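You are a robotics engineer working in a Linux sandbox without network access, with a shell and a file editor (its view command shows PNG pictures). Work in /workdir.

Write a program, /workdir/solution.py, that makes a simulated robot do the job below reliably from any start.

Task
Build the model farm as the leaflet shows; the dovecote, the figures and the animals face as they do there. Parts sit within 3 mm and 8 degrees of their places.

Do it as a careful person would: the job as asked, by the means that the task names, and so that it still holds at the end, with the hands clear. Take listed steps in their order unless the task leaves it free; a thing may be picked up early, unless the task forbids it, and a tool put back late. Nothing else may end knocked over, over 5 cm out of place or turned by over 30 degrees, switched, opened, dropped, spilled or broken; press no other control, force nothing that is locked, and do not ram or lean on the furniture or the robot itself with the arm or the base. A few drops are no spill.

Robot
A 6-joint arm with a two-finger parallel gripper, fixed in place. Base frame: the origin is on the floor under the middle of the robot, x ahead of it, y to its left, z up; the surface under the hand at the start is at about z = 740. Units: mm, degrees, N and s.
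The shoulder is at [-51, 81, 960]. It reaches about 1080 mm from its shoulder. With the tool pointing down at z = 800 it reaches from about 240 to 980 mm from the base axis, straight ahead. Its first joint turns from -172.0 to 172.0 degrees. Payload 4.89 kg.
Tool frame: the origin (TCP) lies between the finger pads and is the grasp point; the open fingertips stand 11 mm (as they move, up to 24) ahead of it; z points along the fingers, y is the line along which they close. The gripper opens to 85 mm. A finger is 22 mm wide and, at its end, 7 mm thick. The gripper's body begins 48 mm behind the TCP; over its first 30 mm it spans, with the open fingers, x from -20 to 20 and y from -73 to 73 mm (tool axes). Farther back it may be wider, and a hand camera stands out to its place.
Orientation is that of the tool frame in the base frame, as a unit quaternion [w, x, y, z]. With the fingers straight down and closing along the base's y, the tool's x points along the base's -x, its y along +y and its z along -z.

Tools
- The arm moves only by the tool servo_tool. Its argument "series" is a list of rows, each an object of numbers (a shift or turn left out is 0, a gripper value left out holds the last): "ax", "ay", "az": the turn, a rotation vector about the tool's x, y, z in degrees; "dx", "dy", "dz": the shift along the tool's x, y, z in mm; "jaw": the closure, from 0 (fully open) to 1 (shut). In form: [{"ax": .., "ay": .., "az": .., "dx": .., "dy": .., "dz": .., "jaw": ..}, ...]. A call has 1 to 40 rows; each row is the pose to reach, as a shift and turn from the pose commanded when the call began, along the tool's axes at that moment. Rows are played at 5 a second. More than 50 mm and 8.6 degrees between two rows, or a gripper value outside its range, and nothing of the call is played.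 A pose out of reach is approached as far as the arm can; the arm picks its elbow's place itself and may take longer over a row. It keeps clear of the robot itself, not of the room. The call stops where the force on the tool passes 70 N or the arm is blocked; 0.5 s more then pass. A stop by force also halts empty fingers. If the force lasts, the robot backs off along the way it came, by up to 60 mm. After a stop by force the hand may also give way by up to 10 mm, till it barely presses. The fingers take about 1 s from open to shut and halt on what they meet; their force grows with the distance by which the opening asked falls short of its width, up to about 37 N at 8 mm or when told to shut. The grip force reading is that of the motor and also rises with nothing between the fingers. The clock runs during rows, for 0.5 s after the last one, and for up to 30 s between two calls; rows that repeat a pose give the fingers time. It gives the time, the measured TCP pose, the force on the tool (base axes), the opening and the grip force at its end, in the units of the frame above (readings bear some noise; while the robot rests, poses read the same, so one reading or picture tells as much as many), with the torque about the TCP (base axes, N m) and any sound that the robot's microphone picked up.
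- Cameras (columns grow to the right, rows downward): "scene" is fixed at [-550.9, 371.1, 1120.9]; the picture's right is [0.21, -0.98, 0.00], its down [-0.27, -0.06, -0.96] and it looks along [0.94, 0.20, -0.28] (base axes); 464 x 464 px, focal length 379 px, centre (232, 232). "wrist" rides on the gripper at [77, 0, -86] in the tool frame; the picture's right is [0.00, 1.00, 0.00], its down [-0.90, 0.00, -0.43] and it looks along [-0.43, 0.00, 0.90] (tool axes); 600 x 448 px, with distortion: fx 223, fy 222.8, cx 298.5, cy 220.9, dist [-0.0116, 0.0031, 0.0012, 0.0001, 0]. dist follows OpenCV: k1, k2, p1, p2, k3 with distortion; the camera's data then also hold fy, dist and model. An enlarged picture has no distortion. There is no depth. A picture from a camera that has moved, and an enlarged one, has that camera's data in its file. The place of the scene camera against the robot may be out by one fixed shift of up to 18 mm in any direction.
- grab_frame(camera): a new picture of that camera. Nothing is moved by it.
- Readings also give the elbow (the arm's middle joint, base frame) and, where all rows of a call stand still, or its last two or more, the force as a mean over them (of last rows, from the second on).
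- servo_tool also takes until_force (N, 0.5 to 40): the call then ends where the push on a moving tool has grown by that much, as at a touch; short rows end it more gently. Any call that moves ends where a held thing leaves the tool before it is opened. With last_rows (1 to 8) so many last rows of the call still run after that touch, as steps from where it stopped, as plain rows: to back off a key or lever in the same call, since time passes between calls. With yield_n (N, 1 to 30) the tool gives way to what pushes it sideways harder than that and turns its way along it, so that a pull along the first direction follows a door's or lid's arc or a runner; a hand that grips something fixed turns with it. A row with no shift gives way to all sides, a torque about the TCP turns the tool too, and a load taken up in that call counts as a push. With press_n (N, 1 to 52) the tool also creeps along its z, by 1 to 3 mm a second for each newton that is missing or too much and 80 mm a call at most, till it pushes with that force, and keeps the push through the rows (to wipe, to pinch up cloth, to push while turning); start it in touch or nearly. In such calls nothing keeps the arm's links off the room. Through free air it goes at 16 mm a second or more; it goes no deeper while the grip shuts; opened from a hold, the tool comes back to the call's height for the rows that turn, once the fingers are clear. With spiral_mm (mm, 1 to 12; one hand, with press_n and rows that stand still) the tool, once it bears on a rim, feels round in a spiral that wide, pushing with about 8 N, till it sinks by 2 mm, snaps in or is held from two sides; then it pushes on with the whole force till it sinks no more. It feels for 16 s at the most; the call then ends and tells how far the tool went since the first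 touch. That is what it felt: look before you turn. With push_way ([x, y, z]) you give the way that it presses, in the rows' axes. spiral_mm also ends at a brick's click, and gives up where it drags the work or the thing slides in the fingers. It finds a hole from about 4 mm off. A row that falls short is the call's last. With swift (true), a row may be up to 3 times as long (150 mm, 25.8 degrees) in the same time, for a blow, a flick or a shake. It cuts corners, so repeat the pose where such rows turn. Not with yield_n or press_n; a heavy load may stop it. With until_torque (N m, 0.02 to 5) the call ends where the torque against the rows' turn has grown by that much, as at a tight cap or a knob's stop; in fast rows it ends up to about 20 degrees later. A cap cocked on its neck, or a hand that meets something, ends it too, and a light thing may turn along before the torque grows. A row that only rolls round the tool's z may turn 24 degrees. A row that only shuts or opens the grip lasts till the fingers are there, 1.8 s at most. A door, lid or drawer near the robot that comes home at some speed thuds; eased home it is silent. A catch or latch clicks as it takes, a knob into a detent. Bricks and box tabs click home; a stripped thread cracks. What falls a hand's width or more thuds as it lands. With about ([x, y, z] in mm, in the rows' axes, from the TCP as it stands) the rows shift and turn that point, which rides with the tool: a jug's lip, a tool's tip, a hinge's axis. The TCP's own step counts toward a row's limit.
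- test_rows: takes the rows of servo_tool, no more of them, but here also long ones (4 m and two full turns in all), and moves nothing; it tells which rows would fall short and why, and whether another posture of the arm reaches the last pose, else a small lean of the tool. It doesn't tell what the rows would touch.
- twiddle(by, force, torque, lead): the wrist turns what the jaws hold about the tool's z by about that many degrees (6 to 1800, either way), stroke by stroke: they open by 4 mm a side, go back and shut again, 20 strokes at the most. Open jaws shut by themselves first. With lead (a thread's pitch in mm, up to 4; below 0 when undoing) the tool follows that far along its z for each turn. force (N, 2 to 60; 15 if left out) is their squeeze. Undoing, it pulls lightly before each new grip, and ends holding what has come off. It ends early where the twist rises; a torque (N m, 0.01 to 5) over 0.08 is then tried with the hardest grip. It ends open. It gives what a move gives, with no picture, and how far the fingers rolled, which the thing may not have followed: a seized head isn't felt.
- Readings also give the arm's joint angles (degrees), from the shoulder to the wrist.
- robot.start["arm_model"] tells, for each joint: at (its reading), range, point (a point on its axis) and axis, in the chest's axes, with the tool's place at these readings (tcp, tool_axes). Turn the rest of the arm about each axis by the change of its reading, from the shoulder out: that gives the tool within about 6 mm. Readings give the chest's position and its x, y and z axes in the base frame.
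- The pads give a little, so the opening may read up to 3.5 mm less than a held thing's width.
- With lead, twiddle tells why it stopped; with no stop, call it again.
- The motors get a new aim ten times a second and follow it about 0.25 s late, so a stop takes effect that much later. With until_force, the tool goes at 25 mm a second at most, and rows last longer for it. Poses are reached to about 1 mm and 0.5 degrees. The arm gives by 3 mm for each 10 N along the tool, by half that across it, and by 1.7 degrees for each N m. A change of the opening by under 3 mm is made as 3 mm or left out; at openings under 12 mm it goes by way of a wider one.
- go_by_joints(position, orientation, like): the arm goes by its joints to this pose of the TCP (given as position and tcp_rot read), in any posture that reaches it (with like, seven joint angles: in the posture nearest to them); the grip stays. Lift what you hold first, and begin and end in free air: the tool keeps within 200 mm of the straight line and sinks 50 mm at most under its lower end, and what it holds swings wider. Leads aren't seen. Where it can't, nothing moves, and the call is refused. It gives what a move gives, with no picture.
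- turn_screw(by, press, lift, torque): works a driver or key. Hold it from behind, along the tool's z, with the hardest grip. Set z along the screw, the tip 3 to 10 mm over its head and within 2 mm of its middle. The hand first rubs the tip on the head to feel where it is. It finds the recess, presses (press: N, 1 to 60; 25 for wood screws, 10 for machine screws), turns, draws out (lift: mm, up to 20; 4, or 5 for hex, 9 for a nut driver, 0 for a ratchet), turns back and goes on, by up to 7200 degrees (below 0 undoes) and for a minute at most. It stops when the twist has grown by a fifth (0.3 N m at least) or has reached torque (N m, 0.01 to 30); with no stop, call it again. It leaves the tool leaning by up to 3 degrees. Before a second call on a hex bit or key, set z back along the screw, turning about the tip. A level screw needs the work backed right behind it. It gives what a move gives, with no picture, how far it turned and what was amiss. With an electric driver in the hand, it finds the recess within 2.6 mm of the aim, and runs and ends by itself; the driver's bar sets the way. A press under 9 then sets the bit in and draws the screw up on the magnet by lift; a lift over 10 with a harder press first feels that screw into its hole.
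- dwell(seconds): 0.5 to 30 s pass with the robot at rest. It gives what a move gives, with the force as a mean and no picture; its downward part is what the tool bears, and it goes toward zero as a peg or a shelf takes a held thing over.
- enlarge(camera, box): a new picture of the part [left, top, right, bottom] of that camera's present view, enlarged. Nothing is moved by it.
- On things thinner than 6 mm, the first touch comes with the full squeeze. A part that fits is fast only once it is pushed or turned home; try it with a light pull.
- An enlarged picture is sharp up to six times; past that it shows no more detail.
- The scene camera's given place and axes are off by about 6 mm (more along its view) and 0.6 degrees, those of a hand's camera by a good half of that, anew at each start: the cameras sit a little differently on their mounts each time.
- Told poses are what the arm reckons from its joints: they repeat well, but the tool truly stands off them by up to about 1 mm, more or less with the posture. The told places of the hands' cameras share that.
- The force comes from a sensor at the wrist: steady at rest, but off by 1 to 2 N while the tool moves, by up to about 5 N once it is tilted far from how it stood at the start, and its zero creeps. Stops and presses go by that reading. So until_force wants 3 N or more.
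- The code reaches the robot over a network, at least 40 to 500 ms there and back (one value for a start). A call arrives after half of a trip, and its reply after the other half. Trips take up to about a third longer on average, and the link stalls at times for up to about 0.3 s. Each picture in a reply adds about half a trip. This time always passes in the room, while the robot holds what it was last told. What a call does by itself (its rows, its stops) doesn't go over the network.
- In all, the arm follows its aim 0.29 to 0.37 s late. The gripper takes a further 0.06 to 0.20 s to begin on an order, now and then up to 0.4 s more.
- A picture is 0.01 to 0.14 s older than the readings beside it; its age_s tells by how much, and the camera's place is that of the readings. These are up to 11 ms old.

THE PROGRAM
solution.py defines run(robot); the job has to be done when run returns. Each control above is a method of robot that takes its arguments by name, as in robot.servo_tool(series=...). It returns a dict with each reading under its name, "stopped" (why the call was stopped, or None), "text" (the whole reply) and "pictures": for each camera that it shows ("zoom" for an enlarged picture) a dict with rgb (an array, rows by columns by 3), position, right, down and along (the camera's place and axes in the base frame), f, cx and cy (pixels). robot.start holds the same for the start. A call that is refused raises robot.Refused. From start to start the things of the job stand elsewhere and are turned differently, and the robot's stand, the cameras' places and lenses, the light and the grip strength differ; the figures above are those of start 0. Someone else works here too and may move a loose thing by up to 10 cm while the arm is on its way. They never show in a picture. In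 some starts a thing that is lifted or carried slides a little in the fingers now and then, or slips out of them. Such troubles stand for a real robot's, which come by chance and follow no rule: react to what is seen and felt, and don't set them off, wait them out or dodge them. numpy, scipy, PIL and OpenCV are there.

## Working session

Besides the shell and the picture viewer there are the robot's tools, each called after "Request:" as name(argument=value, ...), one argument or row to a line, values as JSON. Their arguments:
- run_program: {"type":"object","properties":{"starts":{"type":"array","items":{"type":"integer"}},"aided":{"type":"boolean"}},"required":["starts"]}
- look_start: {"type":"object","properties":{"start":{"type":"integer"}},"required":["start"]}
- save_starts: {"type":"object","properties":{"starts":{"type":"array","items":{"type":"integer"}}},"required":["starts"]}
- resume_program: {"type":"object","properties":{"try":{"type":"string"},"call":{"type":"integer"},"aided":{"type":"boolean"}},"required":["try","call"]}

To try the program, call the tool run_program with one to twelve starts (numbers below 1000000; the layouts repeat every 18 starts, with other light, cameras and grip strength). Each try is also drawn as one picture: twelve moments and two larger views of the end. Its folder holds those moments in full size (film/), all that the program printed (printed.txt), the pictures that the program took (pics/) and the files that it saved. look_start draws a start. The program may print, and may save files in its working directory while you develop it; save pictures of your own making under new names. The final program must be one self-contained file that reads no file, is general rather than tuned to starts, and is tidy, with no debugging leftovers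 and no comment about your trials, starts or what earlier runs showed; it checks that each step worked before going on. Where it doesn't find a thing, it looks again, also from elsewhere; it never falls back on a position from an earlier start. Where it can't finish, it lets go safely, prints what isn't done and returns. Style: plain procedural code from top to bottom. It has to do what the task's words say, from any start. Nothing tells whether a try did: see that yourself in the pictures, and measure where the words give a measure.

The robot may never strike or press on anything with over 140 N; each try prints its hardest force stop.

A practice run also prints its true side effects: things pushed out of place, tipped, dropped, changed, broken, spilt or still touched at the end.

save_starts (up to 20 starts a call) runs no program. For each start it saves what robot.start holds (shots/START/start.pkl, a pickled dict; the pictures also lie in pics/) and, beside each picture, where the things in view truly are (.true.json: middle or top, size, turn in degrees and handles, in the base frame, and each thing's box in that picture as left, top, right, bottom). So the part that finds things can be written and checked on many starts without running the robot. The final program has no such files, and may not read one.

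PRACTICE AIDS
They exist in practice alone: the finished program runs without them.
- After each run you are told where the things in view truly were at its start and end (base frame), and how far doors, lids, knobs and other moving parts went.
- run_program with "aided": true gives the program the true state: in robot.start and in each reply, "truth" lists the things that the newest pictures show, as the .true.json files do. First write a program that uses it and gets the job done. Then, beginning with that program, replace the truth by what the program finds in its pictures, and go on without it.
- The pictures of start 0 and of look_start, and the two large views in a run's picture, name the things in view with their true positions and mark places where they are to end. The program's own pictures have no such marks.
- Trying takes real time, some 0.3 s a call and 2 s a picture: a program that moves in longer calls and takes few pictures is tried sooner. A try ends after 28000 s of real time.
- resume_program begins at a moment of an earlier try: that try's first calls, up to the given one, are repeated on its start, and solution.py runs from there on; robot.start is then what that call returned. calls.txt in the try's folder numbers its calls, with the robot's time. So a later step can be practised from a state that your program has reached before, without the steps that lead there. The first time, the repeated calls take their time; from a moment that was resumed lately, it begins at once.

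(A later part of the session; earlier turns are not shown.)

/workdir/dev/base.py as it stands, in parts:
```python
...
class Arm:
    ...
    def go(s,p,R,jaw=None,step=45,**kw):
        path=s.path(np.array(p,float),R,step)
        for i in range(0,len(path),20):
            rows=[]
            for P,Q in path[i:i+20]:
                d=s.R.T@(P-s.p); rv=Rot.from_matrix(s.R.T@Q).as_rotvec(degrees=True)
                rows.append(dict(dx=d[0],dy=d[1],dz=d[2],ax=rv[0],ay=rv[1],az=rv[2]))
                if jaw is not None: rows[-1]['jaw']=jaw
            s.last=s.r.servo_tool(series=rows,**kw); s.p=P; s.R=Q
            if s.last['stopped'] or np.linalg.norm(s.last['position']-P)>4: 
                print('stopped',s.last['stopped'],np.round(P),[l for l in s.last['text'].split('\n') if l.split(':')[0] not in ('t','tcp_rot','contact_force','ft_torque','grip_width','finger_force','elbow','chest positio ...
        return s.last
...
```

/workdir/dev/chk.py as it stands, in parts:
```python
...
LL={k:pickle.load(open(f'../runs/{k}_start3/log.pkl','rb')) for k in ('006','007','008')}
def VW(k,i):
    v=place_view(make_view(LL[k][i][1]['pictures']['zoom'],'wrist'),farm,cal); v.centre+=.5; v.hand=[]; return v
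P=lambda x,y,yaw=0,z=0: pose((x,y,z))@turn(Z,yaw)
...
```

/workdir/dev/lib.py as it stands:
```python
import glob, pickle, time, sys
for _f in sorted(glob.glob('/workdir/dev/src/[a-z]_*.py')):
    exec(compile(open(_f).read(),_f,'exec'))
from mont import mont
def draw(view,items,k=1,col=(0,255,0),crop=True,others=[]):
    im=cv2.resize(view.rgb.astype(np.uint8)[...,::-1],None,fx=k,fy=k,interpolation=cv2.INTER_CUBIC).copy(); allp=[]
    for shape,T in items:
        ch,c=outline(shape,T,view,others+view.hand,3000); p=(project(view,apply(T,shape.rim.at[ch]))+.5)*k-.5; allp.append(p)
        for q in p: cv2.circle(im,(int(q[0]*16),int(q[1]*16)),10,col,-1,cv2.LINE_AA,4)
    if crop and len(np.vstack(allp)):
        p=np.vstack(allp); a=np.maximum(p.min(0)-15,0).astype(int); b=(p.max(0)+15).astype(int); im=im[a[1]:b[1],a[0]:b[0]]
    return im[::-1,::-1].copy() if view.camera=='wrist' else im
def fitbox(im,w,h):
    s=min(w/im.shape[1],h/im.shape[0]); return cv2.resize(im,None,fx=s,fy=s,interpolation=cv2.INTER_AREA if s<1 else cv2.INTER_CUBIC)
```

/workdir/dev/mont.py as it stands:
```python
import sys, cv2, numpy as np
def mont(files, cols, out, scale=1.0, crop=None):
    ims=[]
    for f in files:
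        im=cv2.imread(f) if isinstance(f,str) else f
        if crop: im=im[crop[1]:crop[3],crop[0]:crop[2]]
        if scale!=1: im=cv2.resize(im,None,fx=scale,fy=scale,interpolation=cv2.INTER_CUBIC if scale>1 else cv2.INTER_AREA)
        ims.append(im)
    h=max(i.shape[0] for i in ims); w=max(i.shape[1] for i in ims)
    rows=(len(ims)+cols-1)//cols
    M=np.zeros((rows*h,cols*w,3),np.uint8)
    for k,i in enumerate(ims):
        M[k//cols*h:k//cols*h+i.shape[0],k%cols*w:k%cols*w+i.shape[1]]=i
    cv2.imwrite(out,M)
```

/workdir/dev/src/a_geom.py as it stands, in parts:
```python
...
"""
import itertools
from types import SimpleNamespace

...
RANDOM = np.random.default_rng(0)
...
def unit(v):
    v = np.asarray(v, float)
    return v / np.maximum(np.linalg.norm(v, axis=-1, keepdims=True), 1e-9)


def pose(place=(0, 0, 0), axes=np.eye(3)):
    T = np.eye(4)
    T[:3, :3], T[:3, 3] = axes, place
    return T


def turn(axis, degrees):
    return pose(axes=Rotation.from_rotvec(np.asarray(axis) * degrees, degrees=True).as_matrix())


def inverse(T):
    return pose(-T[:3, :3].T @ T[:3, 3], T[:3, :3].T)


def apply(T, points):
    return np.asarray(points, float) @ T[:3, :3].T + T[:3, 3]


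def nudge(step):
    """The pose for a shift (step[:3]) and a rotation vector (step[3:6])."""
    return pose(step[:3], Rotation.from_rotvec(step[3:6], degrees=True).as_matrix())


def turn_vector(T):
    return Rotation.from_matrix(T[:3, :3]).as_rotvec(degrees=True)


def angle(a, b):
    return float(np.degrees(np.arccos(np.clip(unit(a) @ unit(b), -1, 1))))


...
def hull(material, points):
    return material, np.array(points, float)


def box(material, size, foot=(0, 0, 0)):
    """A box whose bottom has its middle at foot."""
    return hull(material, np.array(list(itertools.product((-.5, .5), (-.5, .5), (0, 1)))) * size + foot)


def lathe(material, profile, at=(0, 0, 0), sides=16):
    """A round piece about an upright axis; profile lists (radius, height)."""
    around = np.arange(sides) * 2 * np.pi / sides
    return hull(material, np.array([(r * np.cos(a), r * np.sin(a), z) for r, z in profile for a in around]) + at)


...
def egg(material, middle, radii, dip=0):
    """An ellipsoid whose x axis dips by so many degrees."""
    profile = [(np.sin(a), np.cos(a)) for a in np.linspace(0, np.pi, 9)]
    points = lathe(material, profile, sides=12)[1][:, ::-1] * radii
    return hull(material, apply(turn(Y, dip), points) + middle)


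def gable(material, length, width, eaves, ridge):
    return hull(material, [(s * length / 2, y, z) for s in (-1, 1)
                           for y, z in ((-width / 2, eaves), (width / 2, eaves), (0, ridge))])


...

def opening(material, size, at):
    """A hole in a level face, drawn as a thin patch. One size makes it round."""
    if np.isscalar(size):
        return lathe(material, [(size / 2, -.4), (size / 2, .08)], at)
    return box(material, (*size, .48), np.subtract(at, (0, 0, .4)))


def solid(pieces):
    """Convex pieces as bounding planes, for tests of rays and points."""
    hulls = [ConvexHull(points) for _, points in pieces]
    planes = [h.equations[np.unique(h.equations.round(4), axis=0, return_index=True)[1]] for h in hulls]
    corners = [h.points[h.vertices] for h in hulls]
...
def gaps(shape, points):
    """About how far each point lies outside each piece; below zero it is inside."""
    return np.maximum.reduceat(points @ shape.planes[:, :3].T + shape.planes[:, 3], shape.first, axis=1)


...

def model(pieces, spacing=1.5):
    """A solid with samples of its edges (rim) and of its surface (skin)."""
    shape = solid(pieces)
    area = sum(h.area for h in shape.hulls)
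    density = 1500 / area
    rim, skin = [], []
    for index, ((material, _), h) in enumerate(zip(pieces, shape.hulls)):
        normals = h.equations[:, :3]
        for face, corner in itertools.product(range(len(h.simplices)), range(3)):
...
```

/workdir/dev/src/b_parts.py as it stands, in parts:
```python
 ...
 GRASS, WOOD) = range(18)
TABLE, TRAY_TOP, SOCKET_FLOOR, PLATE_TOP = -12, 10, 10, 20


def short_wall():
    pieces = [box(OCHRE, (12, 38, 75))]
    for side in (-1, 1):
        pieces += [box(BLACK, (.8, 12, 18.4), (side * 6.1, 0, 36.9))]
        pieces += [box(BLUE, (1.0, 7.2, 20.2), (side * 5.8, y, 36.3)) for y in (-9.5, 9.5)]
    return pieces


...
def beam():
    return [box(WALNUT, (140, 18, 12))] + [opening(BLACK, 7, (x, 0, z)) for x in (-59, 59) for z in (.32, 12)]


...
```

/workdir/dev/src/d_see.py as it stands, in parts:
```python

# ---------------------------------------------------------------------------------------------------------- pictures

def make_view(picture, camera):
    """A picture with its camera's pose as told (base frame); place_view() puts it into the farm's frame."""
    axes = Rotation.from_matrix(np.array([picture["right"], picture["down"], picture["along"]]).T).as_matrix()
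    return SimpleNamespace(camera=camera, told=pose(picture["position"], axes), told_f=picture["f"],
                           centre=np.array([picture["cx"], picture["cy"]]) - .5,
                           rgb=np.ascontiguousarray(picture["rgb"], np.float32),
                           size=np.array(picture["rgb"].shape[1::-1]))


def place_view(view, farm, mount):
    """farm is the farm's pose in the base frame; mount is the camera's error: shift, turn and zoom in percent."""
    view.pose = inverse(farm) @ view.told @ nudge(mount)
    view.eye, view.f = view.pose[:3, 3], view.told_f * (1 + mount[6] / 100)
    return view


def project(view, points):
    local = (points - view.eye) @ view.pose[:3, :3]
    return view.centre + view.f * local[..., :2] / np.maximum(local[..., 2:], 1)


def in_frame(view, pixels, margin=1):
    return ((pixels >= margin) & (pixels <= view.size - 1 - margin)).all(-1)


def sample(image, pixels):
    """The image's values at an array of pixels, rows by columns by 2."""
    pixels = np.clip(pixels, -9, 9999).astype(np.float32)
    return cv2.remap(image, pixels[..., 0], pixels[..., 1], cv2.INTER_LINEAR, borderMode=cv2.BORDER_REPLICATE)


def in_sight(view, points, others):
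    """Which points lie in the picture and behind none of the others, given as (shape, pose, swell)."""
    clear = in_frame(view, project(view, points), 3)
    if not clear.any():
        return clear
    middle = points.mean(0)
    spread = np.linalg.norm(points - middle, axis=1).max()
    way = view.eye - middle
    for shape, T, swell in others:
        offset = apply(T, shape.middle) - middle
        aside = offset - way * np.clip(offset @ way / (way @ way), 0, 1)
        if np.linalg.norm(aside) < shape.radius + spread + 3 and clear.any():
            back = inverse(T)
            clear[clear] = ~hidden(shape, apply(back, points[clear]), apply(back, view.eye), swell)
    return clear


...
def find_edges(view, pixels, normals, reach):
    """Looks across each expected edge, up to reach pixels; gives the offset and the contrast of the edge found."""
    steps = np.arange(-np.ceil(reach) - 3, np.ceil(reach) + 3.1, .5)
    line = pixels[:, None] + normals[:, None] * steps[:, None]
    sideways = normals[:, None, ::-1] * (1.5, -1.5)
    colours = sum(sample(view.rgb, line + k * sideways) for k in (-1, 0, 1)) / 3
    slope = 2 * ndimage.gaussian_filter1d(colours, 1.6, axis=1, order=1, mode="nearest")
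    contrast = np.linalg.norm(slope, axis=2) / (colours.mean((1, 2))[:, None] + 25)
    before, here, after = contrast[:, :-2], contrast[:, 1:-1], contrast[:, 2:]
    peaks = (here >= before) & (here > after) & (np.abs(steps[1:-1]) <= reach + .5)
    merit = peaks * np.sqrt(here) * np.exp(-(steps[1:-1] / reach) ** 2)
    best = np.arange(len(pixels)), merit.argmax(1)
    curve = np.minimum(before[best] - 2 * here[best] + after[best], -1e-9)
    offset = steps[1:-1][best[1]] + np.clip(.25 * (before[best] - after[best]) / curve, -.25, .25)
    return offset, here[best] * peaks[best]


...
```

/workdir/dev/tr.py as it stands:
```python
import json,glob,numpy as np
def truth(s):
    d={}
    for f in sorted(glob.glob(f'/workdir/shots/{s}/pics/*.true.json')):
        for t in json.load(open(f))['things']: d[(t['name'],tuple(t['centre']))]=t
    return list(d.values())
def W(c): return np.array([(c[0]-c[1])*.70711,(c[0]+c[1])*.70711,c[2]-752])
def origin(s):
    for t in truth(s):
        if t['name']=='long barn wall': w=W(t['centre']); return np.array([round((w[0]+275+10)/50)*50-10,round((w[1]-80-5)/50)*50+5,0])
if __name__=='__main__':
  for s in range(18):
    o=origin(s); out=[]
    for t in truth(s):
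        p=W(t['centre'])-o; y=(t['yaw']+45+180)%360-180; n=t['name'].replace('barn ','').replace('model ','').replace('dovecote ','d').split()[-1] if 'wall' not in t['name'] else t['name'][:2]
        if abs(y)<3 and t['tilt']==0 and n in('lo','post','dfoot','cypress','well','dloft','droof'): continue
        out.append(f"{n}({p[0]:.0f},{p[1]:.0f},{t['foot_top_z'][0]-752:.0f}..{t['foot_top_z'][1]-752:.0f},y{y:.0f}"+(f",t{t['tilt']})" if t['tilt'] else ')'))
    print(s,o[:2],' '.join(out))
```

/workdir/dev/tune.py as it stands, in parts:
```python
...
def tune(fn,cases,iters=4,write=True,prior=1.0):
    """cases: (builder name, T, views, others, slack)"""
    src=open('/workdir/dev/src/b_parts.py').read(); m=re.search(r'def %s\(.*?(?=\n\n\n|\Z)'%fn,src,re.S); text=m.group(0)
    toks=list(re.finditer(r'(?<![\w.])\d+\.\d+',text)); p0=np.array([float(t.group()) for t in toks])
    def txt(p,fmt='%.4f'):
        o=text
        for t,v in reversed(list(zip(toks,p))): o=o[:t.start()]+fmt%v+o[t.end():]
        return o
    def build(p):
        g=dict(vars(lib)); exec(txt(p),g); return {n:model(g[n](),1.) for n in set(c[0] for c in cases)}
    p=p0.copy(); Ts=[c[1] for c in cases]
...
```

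```bash
cd /workdir/dev; python - <<'E'
import re
s=open('src/a_geom.py').read()
s=s.replace('''def opening(material, size, at):
    """A hole in a level face, drawn as a thin patch. One size makes it round."""
    if np.isscalar(size):
        return lathe(material, [(size / 2, -.4), (size / 2, .08)], at)
    return box(material, (*size, .48), np.subtract(at, (0, 0, .4)))
''','''def opening(material, size, at):
    """A hole in a level face, drawn as a thin patch. One size makes it round."""
    if np.isscalar(size):
        return lathe(material, [(size / 2, -.08), (size / 2, .08)], at)
    return box(material, (*size, .16), np.subtract(at, (0, 0, .08)))


def prism(material, half_depth, outline):
    """A piece of even depth along x; outline lists (y, z)."""
    return hull(material, [(x, y, z) for x in (-half_depth, half_depth) for y, z in outline])
''')
s=s.replace('''    return hull(material, [(s * length / 2, y, z) for s in (-1, 1)
                           for y, z in ((-width / 2, eaves), (width / 2, eaves), (0, ridge))])''','''    return prism(material, length / 2, [(-width / 2, eaves), (width / 2, eaves), (0, ridge)])''')
i=s.index('def model(')
s=s[:i]+'''def edge_samples(h, spacing):
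    """Rows of a point, the edge's direction and the normals of its two faces, along the edges of a convex hull."""
    normals, rows = h.equations[:, :3], []
    for face, corner in itertools.product(range(len(h.simplices)), range(3)):
        other = h.neighbors[face, corner]
        a, b = h.points[np.delete(h.simplices[face], corner)]
        length = np.linalg.norm(b - a)
        if other > face and normals[face] @ normals[other] < .9999 and length > .8:
            count = max(1, int(length / spacing))
            rows += [(*(a + (b - a) * (k + .5) / count), *(b - a) / length, *normals[face], *normals[other])
                     for k in range(count)]
    return np.array(rows)


def face_samples(h, area):
    """Rows of a point and its normal, one for so much area of a convex hull's surface."""
    triangles = h.points[h.simplices]
    areas = np.linalg.norm(np.cross(triangles[:, 1] - triangles[:, 0], triangles[:, 2] - triangles[:, 0]), axis=1)
    count = max(1, round(h.area / area))
    faces = np.searchsorted(np.cumsum(areas) / areas.sum(), (np.arange(count) + .5) / count)
    points = np.einsum("ni,nij->nj", RANDOM.dirichlet((1, 1, 1), count), triangles[faces])
    return np.hstack([points, h.equations[faces, :3]])


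def bare_samples(shape, samples):
    """Joins the pieces' samples in random order, leaving out buried ones; the first column numbers the piece."""
    rows = RANDOM.permutation(np.vstack([np.insert(rows, 0, index, axis=1) for index, rows in enumerate(samples)]))
    outside = gaps(shape, rows[:, 1:4])
    outside[np.arange(len(rows)), rows[:, 0].astype(int)] = 1
    return rows[outside.min(1) > .02]


def model(pieces, spacing=1.5, area=2.):
    """A solid with samples of its edges (rim) and of its surface (skin)."""
    shape = solid(pieces)
    materials = np.array([material for material, _ in pieces])
    holes = np.array([np.ptp(points[:, 2]) < .2 for _, points in pieces])
    rim = bare_samples(shape, [edge_samples(h, spacing) for h in shape.hulls])
    rim[holes[rim[:, 0].astype(int)]] *= [1] * 7 + [-1, -1, 1] * 2  # the walls of a hole face inwards
    shape.rim = SimpleNamespace(at=rim[:, 1:4], way=rim[:, 4:7], left=rim[:, 7:10], right=rim[:, 10:13],
                                sharp=(rim[:, 7:10] * rim[:, 10:13]).sum(1) < .8)
    skin = bare_samples(shape, [face_samples(h, area) for h in shape.hulls])
    shape.skin = SimpleNamespace(material=materials[skin[:, 0].astype(int)], at=skin[:, 1:4], normal=skin[:, 4:7],
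                                 area=area)
    return shape
'''
s=s.replace("import itertools\n","import functools\nimport itertools\n")
open('src/a_geom.py','w').write(s)
s=open('src/b_parts.py').read()
s=s.replace("(x, 0, z)) for x in (-59, 59) for z in (.32, 12)]","(x, 0, z)) for x in (-59, 59) for z in (0, 12)]")
s=s.replace('def short_wall():','''def long_wall():
    return [box(OCHRE, (130, 12, 75))]


def short_wall():''')
s+='''

# The plate's sockets: x, y and their size.
SOCKETS = [(-75, 70, 131, 13), (-134, 39, 13, 39), (-16, 39, 13, 39), (-134, -3, 15, 15), (-16, -3, 15, 15),
           (-75, 25, 49, 19), (50, -48, 39, 39), (80, 45, 49, 49), (27, 62, 17, 17), (132, 55, 17, 17),
           (-73, -60, 33, 19), (-127, -58, 23, 23), (-15, -58, 23, 23), (115, -52, 23, 23)]


def plate():
    return ([box(GRASS, (310.0, 180.0, 10), (0, 0, SOCKET_FLOOR))]
            + [opening(BLACK, size, (x, y, PLATE_TOP)) for x, y, *size in SOCKETS])


def furniture():
    """The table, the work board, the plate, the two trays, the two holders and the leaflet on its stand."""
    leaflet = [(x, y + dy, z) for x, y in ((-135, 200), (315, 145)) for dy, z in ((0, TABLE), (140, 270), (300, TABLE))]
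    return [box(WOOD, (1500, 700, 20), (-190, 98, TABLE - 20)), box(WOOD, (836.0, 324.0, 12), (-4.0, -45.0, TABLE)),
            box(WOOD, (310.0, 180.0, PLATE_TOP)), box(WOOD, (223.0, 133.0, TRAY_TOP), (-297.5, 42.5, 0)),
            box(WOOD, (213.0, 195.0, TRAY_TOP), (292.5, 6.5, 0)), box(WOOD, (60.0, 30.0, 20.0), (382.0, -143.0, 0)),
            box(WOOD, (24.0, 24.0, 15.0), (100.0, -160.0, 0)), hull(WHITE, leaflet)]


def finger_tip(opening_):
    """How far the fingertips stand ahead of the TCP."""
    return np.sqrt(57.5 ** 2 - (opening_ / 2 - 5.7) ** 2) - 33.2


@functools.cache
def hand(gap):
    """The hand in the tool's frame, opened by gap. Its first four pieces are the fingers; cloud samples all of it."""
    h, t = gap / 2, finger_tip(gap)
    elbow = 62 + gap * .14
    sides = [(11, [(h, t), (h + 7.3, t), (h, t - 38), (h + 7.3, t - 38)]),
             (12, [(h + 7, t - 7), (h + 13, t - 7), (h + 32, t - 46), (h + 32, t - 56), (h + 1, t - 50), (h + 1, t - 38)]),
             (19.5, [(h + 1, t - 39), (h + 14, t - 39), (h + 14, t - 48), (h + 1, t - 50), (7, -75), (20, -80)]),
             (14, [(h + 20, t - 46), (h + 32, t - 46), (elbow, -62), (elbow, -100), (20, -100)])]
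    pieces = [prism(BLACK, depth, np.multiply(outline, (side, 1))) for depth, outline in sides for side in (-1, 1)]
    pieces += [prism(BLACK, 20, [(-16, -48), (16, -48), (42, -78), (-42, -78)]), lathe(BLACK, [(38, -78), (40, -190)]),
               box(BLACK, (35, 28, 52), (-37.5, 0, -112)), box(BLACK, (42, 14, 33), (55, 0, -125)),
               hull(BLACK, [(x, y, z) for y in (-14, 14) for x, z in ((64, -76), (87, -62), (98, -88), (73, -106))])]
    shape = solid(pieces)
    edges = bare_samples(shape, [edge_samples(h, 4) for h in shape.hulls])
    faces = bare_samples(shape, [face_samples(h, 30) for h in shape.hulls])
    points = np.vstack([shape.every, edges[:, 1:4], faces[faces[:, 6] > -.7, 1:4]])
    wrist = egg(BLACK, (0, 0, -242), (75, 125, 125))[1][:, ::-1][:, ::-1]
    shape.cloud = np.vstack([points[points[:, 2] > -130], lathe(BLACK, [(45, z) for z in (-145, -165, -190)])[1],
                             lathe(BLACK, [(r, z) for r in (70, 110, 150) for z in (-195, -290)], sides=12)[1]])
    return shape
'''
s=s.replace('    wrist = egg(BLACK, (0, 0, -242), (75, 125, 125))[1][:, ::-1][:, ::-1]\n','')
open('src/b_parts.py','w').write(s)
E
cat > t1.py <<'E'
from lib import *
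from chk import VW,LL
t=time.time(); h=hand(20); print(len(h.cloud),time.time()-t)
F=model(furniture(),5,5000); P=model(plate())
ims=[]
for k,i in (('008',23),('006',17),('006',3),('007',10),('006',22),('008',5)):
    v=VW(k,i); ims.append(draw(v,[(F,np.eye(4)),(P,np.eye(4))],1,crop=False))
mont(ims,3,'m2.png')
print([(i,t) for i,(t,r) in enumerate(LL['006'])])
E
python t1.py
```

```text
3109 0.03527092933654785
[(0, 'leaf'), (1, 'leaf'), (2, 'leaf'), (3, 'plate'), (4, 'plate'), (5, 'plate'), (6, 'plate'), (7, 'plate'), (8, 'plate'), (9, 'platez'), (10, 'platez'), (11, 'platez'), (12, 'platez'), (13, 'platez'), (14, 'platez'), (15, 'trayL'), (16, 'trayL'), (17, 'trayL'), (18, 'trayL'), (19, 'trayR'), (20, 'trayR'), (21, 'trayR'), (22, 'trayR')]
```

View /workdir/dev/m2.png

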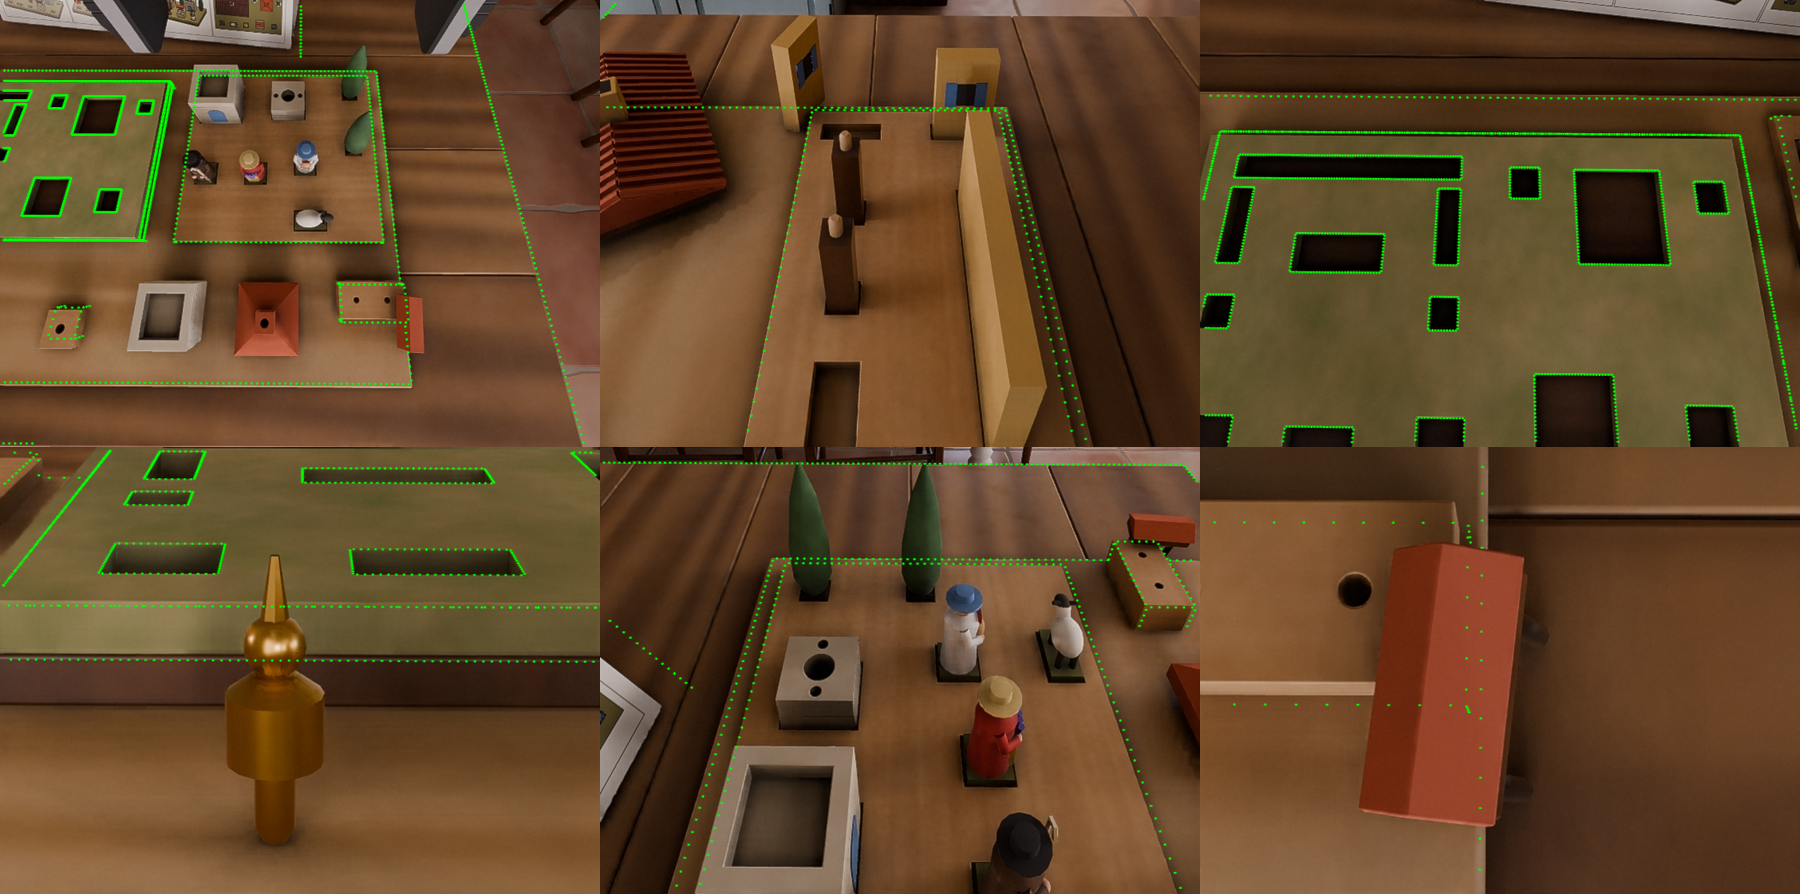

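```bash
cd /workdir/dev; cat > src/e_arm.py <<'E'


# ----------------------------------------------------------------------------------------------------------- heights

MAP_CORNER, MAP_SIZE = np.array([-800, -400]), (850, 1600)
MARGINS = (1, 3, 7)


def raise_heights(heights, shape, T):
    """Enters a shape's upper side into a height map of 1 mm cells."""
    planes = shape.planes @ inverse(T)
    for corners, faces in zip(shape.corners, np.split(planes, shape.first[1:])):
        corners = apply(T, corners)[:, :2] - MAP_CORNER
        x0, y0 = np.maximum(corners.min(0), 0).astype(int)
        x1, y1 = np.clip(corners.max(0) + 2, 0, MAP_SIZE[::-1]).astype(int)
        x, y = np.arange(x0, x1) + MAP_CORNER[0], np.arange(y0, y1)[:, None] + MAP_CORNER[1]
        top, bottom = np.full((len(y), len(x)), 1e4), np.full((len(y), len(x)), -1e4)
        for a, b, c, d in faces:
            if c > -1e-4:
                top = np.minimum(top, (.2 * np.hypot(a, b) - d - a * x - b * y) / max(c, 1e-4))
            else:
                bottom = np.maximum(bottom, (.2 * np.hypot(a, b) - d - a * x - b * y) / c)
        patch = heights[y0:y1, x0:x1]
        patch[:] = np.where(top >= bottom, np.maximum(patch, top), patch)
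    return heights


def map_heights(job, without=None):
    """Maps the furniture and all known parts but one, as they are and widened by each of the margins."""
    job.heights = job.ground.copy()
    for part in job.parts:
        if part is not without and part.pose is not None:
            raise_heights(job.heights, part.kind.shape, part.pose)
    job.wide = [cv2.dilate(job.heights, cv2.getStructuringElement(cv2.MORPH_ELLIPSE, (2 * m + 1, 2 * m + 1)))
                for m in MARGINS]


def cells(points):
    column = np.clip((points[..., 0] + (.5 - MAP_CORNER[0])).astype(np.int32), 0, MAP_SIZE[1] - 1)
    return np.clip((points[..., 1] + (.5 - MAP_CORNER[1])).astype(np.int32), 0, MAP_SIZE[0] - 1) * MAP_SIZE[1] + column


def spread(poses, points):
    """The points as each of the poses places them."""
    return points.astype(np.float32) @ poses[:, :3, :3].astype(np.float32).swapaxes(1, 2) + poses[:, None, :3, 3].astype(np.float32)


def headroom(maps, poses, cloud):
    """For each map and pose: how high the cloud stays above the map."""
    room = [np.zeros((len(maps), 0))]
    for first in range(0, len(poses), 100):
        points = spread(poses[first:first + 100], cloud)
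        where = cells(points)
        room.append([(points[..., 2] - heights.take(where)).min(1) for heights in maps])
    return np.hstack(room)


# --------------------------------------------------------------------------------------------------------------- arm

def posture(job, tools):
    """For tool poses: the span from shoulder to wrist, the wrist's distance from the robot's column, the fifth
    joint's axis and the last joint's angle."""
    tools = job.farm @ tools
    z = tools[..., :3, 2]
    wrist = tools[..., :3, 3] - 242 * z - job.shoulder
    radius = np.hypot(wrist[..., 0], wrist[..., 1])
    swing = np.arctan2(wrist[..., 1], wrist[..., 0]) - np.arcsin(np.minimum(1, 133.9 / radius))
    across = np.stack([-np.sin(swing), np.cos(swing), 0 * swing], -1)
    axis = unit(np.cross(across, z))
    span = np.linalg.norm(np.cross(wrist + 100 * axis, across), axis=-1)
    x = tools[..., :3, 0]
    roll = np.degrees(np.arctan2((np.cross(axis, x) * z).sum(-1), (axis * x).sum(-1)))
    return span, radius, axis @ job.farm[:3, :3], roll


def reachable(job, tools, spare=0):
    span, radius, _, roll = posture(job, tools)
    return (span < 812 - spare) & (span > 215 + spare) & (radius > 215 + spare) & (np.abs(roll) < 173 - spare / 2)


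def raised(T, height):
    return pose((0, 0, height)) @ T


def glide(job, start, end, stride=45.):
    """Poses from start to end: the TCP goes straight, the tool tilts the short way and the last joint turns evenly."""
    rolls = posture(job, np.array([start, end]))[3]
    count = max(1, int(np.ceil(np.linalg.norm(end[:3, 3] - start[:3, 3]) / stride)))
    while True:
        shares = np.linspace(0, 1, count + 1)
        poses = start + (end - start) * shares[:, None, None]
        z = poses[:, :3, 2] = unit(poses[:, :3, 2])
        axis, roll = posture(job, poses)[2], np.radians(np.interp(shares, (0, 1), rolls))[:, None]
        poses[:, :3, 0] = axis * np.cos(roll) + np.cross(z, axis) * np.sin(roll)
        poses[:, :3, 1] = np.cross(z, poses[:, :3, 0])
        turns = Rotation.from_matrix(poses[:-1, :3, :3].swapaxes(1, 2) @ poses[1:, :3, :3]).magnitude()
        if np.degrees(turns.max()) < 8:
            return list(poses[1:])
        count += 1


def read(job, reply):
    job.told = pose(reply["position"], Rotation.from_quat(reply["tcp_rot"], scalar_first=True).as_matrix())
    job.tool = inverse(job.farm) @ job.told
    job.gap = reply["grip_width"]
    job.force = np.array(reply.get("mean force", reply["contact_force"])) @ job.farm[:3, :3]


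def move(job, poses, gap=None, **options):
    """Leads the tool through the poses and tells whether it got to the last. Rows count from the measured pose."""
    for first in range(0, len(poses), 20):
        series = []
        for T in poses[first:first + 20]:
            step = inverse(job.tool) @ T
            row = dict(zip(("dx", "dy", "dz", "ax", "ay", "az"), np.r_[step[:3, 3], turn_vector(step)].round(3).tolist()))
            series.append(row if gap is None else dict(row, jaw=float(np.clip(1 - gap / 85, 0, 1))))
        reply = job.robot.servo_tool(series=series, **options)
        read(job, reply)
        trace(job, "move", reply, T, options)  # DEV
        if reply["stopped"] or np.linalg.norm(job.tool[:3, 3] - T[:3, 3]) > 6:
            return False
    return True


def go(job, target, gap=None, stride=45., **options):
    """Goes straight to a pose and comes to rest there."""
    return move(job, glide(job, job.tool, target, stride) + [target] * 2, gap, **options)


def cruise_height(job, start, end, cloud):
    """The TCP height at which the cloud clears all things between two poses."""
    poses = np.array([start] + glide(job, start, end, 12))
    return (poses[:, 2, 3] - headroom(job.wide[-1:], poses, cloud)[0]).max()


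def travel(job, target, gap=None, load=np.zeros((0, 3))):
    """Goes up, over everything in the way and down to the target. load is a cloud of what the hand holds."""
    cloud = np.vstack([hand(round(job.gap)).cloud, hand(round(job.gap if gap is None else gap)).cloud, load])
    level = cruise_height(job, job.tool, target, cloud) + 18
    up, over = (raised(T, max(0, level - T[2, 3])) for T in (job.tool, target))
    poses = glide(job, job.tool, up, 30) + [up] * 2 if up[2, 3] > job.tool[2, 3] else []
    poses += glide(job, up, over) + [over] * 2
    poses += glide(job, over, target, 25) + [target] * 2 if over[2, 3] > target[2, 3] else []
    return move(job, poses, gap)


# ------------------------------------------------------------------------------------------------------------ camera

def snap(job, points):
    """An enlarged picture from the hand's camera that just holds the points."""
    camera = job.tool @ job.camera @ nudge(job.mount)
    local = apply(inverse(camera), points)
    pixels = np.clip(job.lens.centre + job.lens.told_f * local[:, :2] / np.maximum(local[:, 2:], 1), 0, job.lens.size)
    half = min(max(50, *np.ptp(pixels, axis=0) * (.5, .67) + 3), job.lens.size[0] / 2 - 3) * np.array([1, .747])
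    middle = np.clip((pixels.min(0) + pixels.max(0)) / 2, half, job.lens.size - half)
    reply = job.robot.enlarge(camera="wrist", box=np.r_[middle - half, middle + half].astype(int).tolist())
    view = place_view(make_view(reply["pictures"]["zoom"]), job.farm, job.mount)
    view.tool, view.hand = job.told, [(hand(round(job.gap)), job.tool, 1)]
    trace(job, "snap", view)  # DEV
    return view


def cube(middle, half):
    return np.array(list(itertools.product((-1, 1), repeat=3))) * half + middle


def viewpoint(job, target, azimuth, slant, distance, side=None):
    """A tool pose, high above all loose parts, from which the camera sees the target about as wished. The azimuth
    tells where the camera stands, seen from the target; side tells where it should lie, seen from the tool."""
    leans = [np.eye(4)] + [turn(apply(turn(Z, a), X), lean) for lean in (14, 28, 40) for a in range(0, 360, 30)]
    axes = np.array([lean @ turn(Z, yaw) @ turn(X, 180) for lean in leans for yaw in range(0, 360, 20)])
    rays = unit([(x, y, 1) for x in (-.45, 0, .45) for y in (-.27, -.5)]) @ job.camera[:3, :3].T
    offsets = np.array([job.camera[:3, 3] + ray * distance * k for ray in rays for k in (1, 1.15, 1.35)])
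    tools = np.repeat(axes[:, None], len(offsets), 1)
    tools[..., :3, 3] = target - spread(axes, offsets)
    tools = tools.reshape(-1, 4, 4)
    tools = tools[reachable(job, tools, 12) & (tools[:, 2, 3] > 150)]
    sight = (tools @ job.camera)[:, :3, 3] - target
    wish = apply(turn(Z, azimuth) @ turn(Y, slant), Z)
    seconds = np.maximum(np.linalg.norm(tools[:, :3, 3] - job.tool[:3, 3], axis=1) / 220,
                         np.abs(posture(job, tools)[3] - posture(job, job.tool)[3]) / 40)
    cost = (np.linalg.norm(unit(sight) - wish, axis=1) * 8 + np.linalg.norm(sight, axis=1) / distance * 4
            + (1 + tools[:, 2, 2]) * 3 + seconds * .4)
    if side is not None:
        cost -= tools[:, :3, 0] @ apply(turn(Z, side), X) * 8
    tools = tools[np.argsort(cost)[:400]]
    clear = headroom(job.wide[-1:], tools, hand(85).cloud[::3])[0] > 40
    return tools[clear.argmax()] if clear.any() else None


def look(job, middle, half, azimuth, slant, distance, side=None):
    """Takes the camera to a viewpoint and pictures a box. Gives a list of one view, or of none."""
    tool = viewpoint(job, middle, azimuth, slant, distance, side)
    if tool is None:
        return []
    if not travel(job, tool):
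        read(job, job.robot.dwell(seconds=1))
    return [snap(job, cube(middle, half))]
E
cat > src/f_plate.py <<'E'


# ------------------------------------------------------------------------------------------------------------- plate

def match_plate(view, level):
    """Looks for the plate in a view whose frame has the board at this level. Gives a merit and the plate's pose."""
    cell, count = 3, 400
    ray = apply(view.pose, (*(view.size / 2 - view.centre) / view.f, 1)) - view.eye
    middle = view.eye + ray * np.clip((level + PLATE_TOP - view.eye[2]) / min(ray[2], -1e-3), 0, 1200)
    x, y = np.meshgrid(*[(np.arange(count) - count / 2) * cell + m for m in middle[:2]])
    pixels = project(view, np.dstack([x, y, 0 * x + level + PLATE_TOP]))
    red, green, blue = np.log(sample(view.rgb, pixels).astype(np.float32) + 8).transpose(2, 0, 1)
    olive = np.clip((green - red + .17) / .06, 0, 1) * np.clip((green - blue - .15) / .1, 0, 1) * (green > 3.9)
    olive = ((2 * olive - 1) * in_frame(view, pixels)).astype(np.float32)
    u, v = np.meshgrid(*[(np.arange(141) - 70) * cell] * 2)
    pattern = np.where((abs(u) < 155) & (abs(v) < 90), 1, -.5 * ((abs(u) < 175) & (abs(v) < 110)))
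    for sx, sy, length, width in SOCKETS:
        pattern[(abs(u - sx) < length / 2) & (abs(v - sy) < width / 2)] = -2
    best = -1, None
    for yaw in range(0, 360, 3):
        turned = cv2.warpAffine(pattern.astype(np.float32), cv2.getRotationMatrix2D((70, 70), -yaw, 1), (141, 141))
        _, merit, _, (i, j) = cv2.minMaxLoc(cv2.filter2D(olive, -1, turned / np.abs(pattern).sum().item()))
        if merit > best[0]:
            best = merit, pose((x[j, i], y[j, i], level)) @ turn(Z, yaw)
    return best


def find_plate(job):
    """Finds the plate roughly: by the start's pictures first, then by searching round the robot from high up."""
    level = TABLE_HEIGHT - TABLE
    guesses = [match_plate(place_view(make_view(picture), job.farm, job.mount), level)
               for picture in job.robot.start["pictures"].values()]
    spots = [T[:3, 3] for _, T in sorted(guesses, key=lambda guess: -guess[0])] + [job.tool[:3, 3]]
    spots += [apply(turn(Z, a), 620 * X) for a in (0, 35, 70, -35, -70)]
    for spot in spots[:1] + spots:
        over = pose((*spot[:2], level + 350), job.tool[:3, :3])
        if not reachable(job, over) or not go(job, raised(job.tool, over[2, 3] - job.tool[2, 3])) or not go(job, over):
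            continue
        view = snap(job, cube((*spot[:2], level), (230, 230, 0)))
        merit, T = match_plate(view, level)
        trace(job, "plate", merit, [g[0] for g in guesses])  # DEV
        if merit > .45:
            job.farm, job.tool = T, inverse(T) @ job.told
            return place_view(view, job.farm, job.mount)
    return None


def socket_edges(view, reach, others):
    """Finds the near rims of the sockets. Gives points on them, their outward normals and the pixels found."""
    points, normals = [], []
    for x, y, *size in SOCKETS:
        for normal, share in itertools.product((X, -X, Y, -Y), np.linspace(-.33, .33, 5)):
            points.append((x, y, PLATE_TOP) + (normal / 2 + np.cross(Z, normal) * share) * (*size, 0))
            normals.append(normal)
    points, normals = np.array(points), np.array(normals)
    keep = (((view.eye - points) * normals).sum(1) > 0) & in_sight(view, points, others + view.hand)
    points, normals = points[keep], normals[keep]
    if not keep.any():
        return points, normals, points[:, :2]
    steps = np.arange(-reach - 1.5, reach + 1.5, .04)
    pixels = project(view, points[:, None] + normals[:, None] * steps[:, None])
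    slope = ndimage.gaussian_filter1d(sample(view.rgb[..., 1].astype(np.float32), pixels), 12, order=1, mode="nearest")
    best = np.arange(len(points)), (slope * (np.abs(steps) < reach)).argmax(1)
    keep = (slope[best] > .4) & (np.abs(steps[best[1]]) < reach - .05)
    return points[keep], normals[keep], pixels[best][keep]


def calibrate(job):
    """Pictures the plate from several sides and solves for its pose and for the hand camera's true place."""
    first = find_plate(job)
    if first is None:
        return False
    map_heights(job)
    views = [first]
    for azimuth, slant, side in ((-135, 35, 180), (-90, 40, -90), (-45, 35, 0), (45, 25, 60), (0, 0, -60)):
        views += look(job, PLATE_TOP * Z, (150, 85, 0), azimuth, slant, 290, side)
    return solve_mount(job, views)


def solve_mount(job, views):
    rough, guess = job.farm, np.zeros(13)

    def misses(x):
        rows = [x[6:] / (40, 40, 60, 4, 4, 4, 3)]
        for view, (points, normals, pixels) in zip(views, found):
            place_view(view, rough @ nudge(x), x[6:])
            rays = np.c_[(pixels - view.centre) / view.f, np.ones(len(pixels))] @ view.pose[:3, :3].T
            rows.append(((view.eye + rays * (PLATE_TOP - view.eye[2]) / rays[:, 2:] - points) * normals).sum(1))
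        return np.concatenate(rows)

    for reach in (9, 8, 5, 3, 1.5, 1):
        found = [socket_edges(place_view(view, rough @ nudge(guess), guess[6:]), reach, []) for view in views]
        fit = least_squares(misses, guess, loss="cauchy", f_scale=reach / 4)
        guess = fit.x
    job.farm, job.mount = rough @ nudge(guess), guess[6:]
    job.tool = inverse(job.farm) @ job.told
    job.plate_views = [place_view(view, job.farm, job.mount) for view in views]
    trace(job, "calibrated", guess, len(fit.fun), np.median(np.abs(fit.fun)))  # DEV
    return len(fit.fun) > 250 and np.median(np.abs(fit.fun)) < .3
E
python - <<'E'
s=open('src/d_see.py').read()
s=s.replace('def make_view(picture, camera):','def make_view(picture):').replace('SimpleNamespace(camera=camera, told=','SimpleNamespace(told=')
s=s.replace('rgb=np.ascontiguousarray(picture["rgb"], np.float32)','rgb=np.ascontiguousarray(picture["rgb"], np.uint8)')
s=s.replace("colours = sum(sample(view.rgb, line + k * sideways) for k in (-1, 0, 1)) / 3","colours = np.mean([sample(view.rgb, line + k * sideways) for k in (-1, 0, 1)], axis=0)")
s=s.replace("    spread = np.linalg.norm(points - middle","    extent = np.linalg.norm(points - middle").replace("shape.radius + spread + 3","shape.radius + extent + 3")
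open('src/d_see.py','w').write(s)
s=open('src/b_parts.py').read()
s=s.replace("TABLE, TRAY_TOP, SOCKET_FLOOR, PLATE_TOP = -12, 10, 10, 20","TABLE, TRAY_TOP, SOCKET_FLOOR, PLATE_TOP = -12, 10, 10, 20\nTABLE_HEIGHT = 740  # above the floor")
s=s.replace('def finger_tip(opening_):','def finger_tip(gap):').replace('(opening_ / 2','(gap / 2')
open('src/b_parts.py','w').write(s)
s=open('lib.py').read()
s=s.replace("return im[::-1,::-1].copy() if view.camera=='wrist' else im","return im[::-1,::-1].copy()")
s=s.replace("from mont import mont","from mont import mont\nnp.set_printoptions(suppress=True,linewidth=200,precision=2)\ndef trace(*a): pass")
open('lib.py','w').write(s)
s=open('chk.py').read().replace(",'wrist')",")"); open('chk.py','w').write(s)
E
cat > t1.py <<'E'
from lib import *
from tr import origin
for s in range(18):
    S=pickle.load(open(f'../shots/{s}/start.pkl','rb')); o=origin(s); out=[]; t=time.time()
    for c,p in S['pictures'].items():
        m,T=match_plate(place_view(make_view(p),np.eye(4),np.zeros(7)),752); D=inverse(turn(Z,-45)@pose(o+[0,0,752]))@T
        out.append(f'{c} {m:.2f} {np.round(D[:2,3])} {turn_vector(D)[2]:.0f}')
    print(s,out,round(time.time()-t,1))
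E
python t1.py
```

```text
0 ['scene 0.54 [9. 7.] -0', 'wrist 0.65 [2. 1.] -0'] 1.3
1 ['scene 0.07 [-468.  309.] -150', 'wrist 0.08 [-32.  66.] -96'] 1.3
2 ['scene 0.42 [24.  6.] -0', 'wrist 0.32 [  3. -12.] -0'] 1.3
3 ['scene 0.68 [18. 14.] -0', 'wrist 0.23 [-7. -2.] -0'] 1.3
4 ['scene 0.63 [-15.   1.] -0', 'wrist 0.44 [-3. -9.] -3'] 1.3
5 ['scene 0.52 [-6.  4.] -0', 'wrist 0.65 [-1.  6.] -0'] 1.3
6 ['scene 0.53 [-3.  2.] -0', 'wrist 0.44 [-1.  0.] -0'] 1.3
7 ['scene 0.33 [-22.   3.] -0', 'wrist 0.07 [ 390. -493.] -165'] 1.3
8 ['scene 0.64 [-23.  18.] -0', 'wrist 0.60 [-5. -2.] -0'] 1.3
9 ['scene 0.33 [-3. -6.] -0', 'wrist 0.70 [ 2. -1.] -0'] 1.3
10 ['scene 0.08 [307. 161.] -33', 'wrist 0.26 [1. 2.] -0'] 1.3
11 ['scene 0.72 [-8. -2.] -0', 'wrist 0.65 [ -4. -10.] -0'] 1.3
12 ['scene 0.50 [ 8. 10.] -0', 'wrist 0.70 [-6. -1.] -0'] 1.3
13 ['scene 0.43 [ -1. -26.] -3', 'wrist 0.76 [ 0. -4.] -0'] 1.3
14 ['scene 0.63 [-36.  16.] -0', 'wrist 0.54 [-4.  5.] -0'] 1.3
15 ['scene 0.62 [-2. -1.] -0', 'wrist 0.56 [ 8. -7.] -0'] 1.3
16 ['scene 0.07 [ 282. -393.] -6', 'wrist 0.56 [-6.  3.] -0'] 1.4
17 ['scene 0.11 [339. 117.] 108', 'wrist 0.73 [-0. -5.] -0'] 1.4
```

```bash
cd /workdir/dev; cat > build.py <<'E'
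import glob,sys,re
final='final' in sys.argv
extra=[a for a in sys.argv[1:] if a.endswith('.py')]
t=''.join(open(f).read() for f in sorted(glob.glob('/workdir/dev/src/[a-z]_*.py')))
if final: t=''.join(l for l in t.splitlines(True) if '# DEV' not in l)
else: t+='\n\n'+open('/workdir/dev/trace.py').read()+''.join('\n\n'+open(e).read() for e in extra)
open('/workdir/solution.py','w').write(t); compile(t,'s','exec'); print(len(t.splitlines()),'lines')
E
mv trace.py trace_old.py 2>/dev/null; cat > trace.py <<'E'
import pickle, time, os
cv2.setNumThreads(1)
_T0 = time.time()
_N = [0]
np.set_printoptions(suppress=True, linewidth=220, precision=2)
def trace(job, what, *a):
    f = open("trace.txt", "a")
    if what == "move":
        r, T, o = a
        job.t = r["t"]; _N[0] += 1
        D = inverse(T) @ job.tool
        extra = [l for l in r["text"].split("\n") if l.split(":")[0] not in ("t", "position", "mean force", "tcp_rot", "contact_force", "ft_torque", "grip_width", "finger_force", "elbow", "chest position", "chest axes", "joint angles")]
        print(f"  mv t={r['t']:.1f} at", job.tool[:3, 3], "err", job.tool[:3, 3] - T[:3, 3], turn_vector(D), "F", job.force, "gap", r["grip_width"], r["finger_force"], o or "", r["stopped"] or "", extra or "", file=f)
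    elif what == "snap":
        v = a[0]; v.n = _N[0] = _N[0] + 1
        os.makedirs("v", exist_ok=True)
        pickle.dump(dict(told=v.told, told_f=v.told_f, centre=v.centre, size=v.size, tool=v.tool, gap=job.gap, farm=job.farm, mount=job.mount,
                         png=cv2.imencode(".png", v.rgb)[1]), open(f"v/{v.n:04d}.pkl", "wb"))
        print(f"  snap {v.n}", file=f)
    else:
        print(f"[{getattr(job, 't', 0):.0f}s real {time.time() - _T0:.0f} cpu {time.process_time():.0f}]", what, *[np.round(x, 2) if isinstance(x, (float, np.ndarray)) else x for x in a], file=f)
E
mv trace.py dtrace.py; sed -i 's#dev/trace.py#dev/dtrace.py#' build.py
cat > src/j_run.py <<'E'


# --------------------------------------------------------------------------------------------------------------- job

def begin(robot):
    """The state of the job. Until the plate is found, the farm's frame is the base frame."""
    start = robot.start
    job = SimpleNamespace(robot=robot, farm=np.eye(4), mount=np.zeros(7), parts=[], views=[],
                          lens=make_view(start["pictures"]["wrist"]), ground=np.full(MAP_SIZE, TABLE, np.float32),
                          shoulder=np.add(start["chest position"], start["arm_model"]["point"][0]))
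    read(job, start)
    job.camera = inverse(job.told) @ job.lens.told
    raise_heights(job.ground, solid(furniture()), np.eye(4))
    return job
E
cat > x_survey.py <<'E'
def run(robot):
    job = begin(robot)
    print("cal", calibrate(job), job.mount)
    tiles = [(x, y, 15) for x in (-420, -140, 140, 420) for y in ((-160, 25) if x in (-420, 140) else (25, -160))]
    for k, azimuth in enumerate((-140, -40, 90)):
        for tile in tiles[::-1] if k % 2 == 0 else tiles:
            job.views += look(job, np.array(tile), (140, 95, 20), azimuth, 33, 380)
    trace(job, "surveyed", len(job.views))
    look(job, np.array((100, 240, 110)), (230, 70, 130), -90, 65, 400)
    pickle.dump(dict(farm=job.farm, mount=job.mount), open("cal.pkl", "wb"))
    trace(job, "end")
E
python build.py x_survey.py
```

```text
822 lines
```

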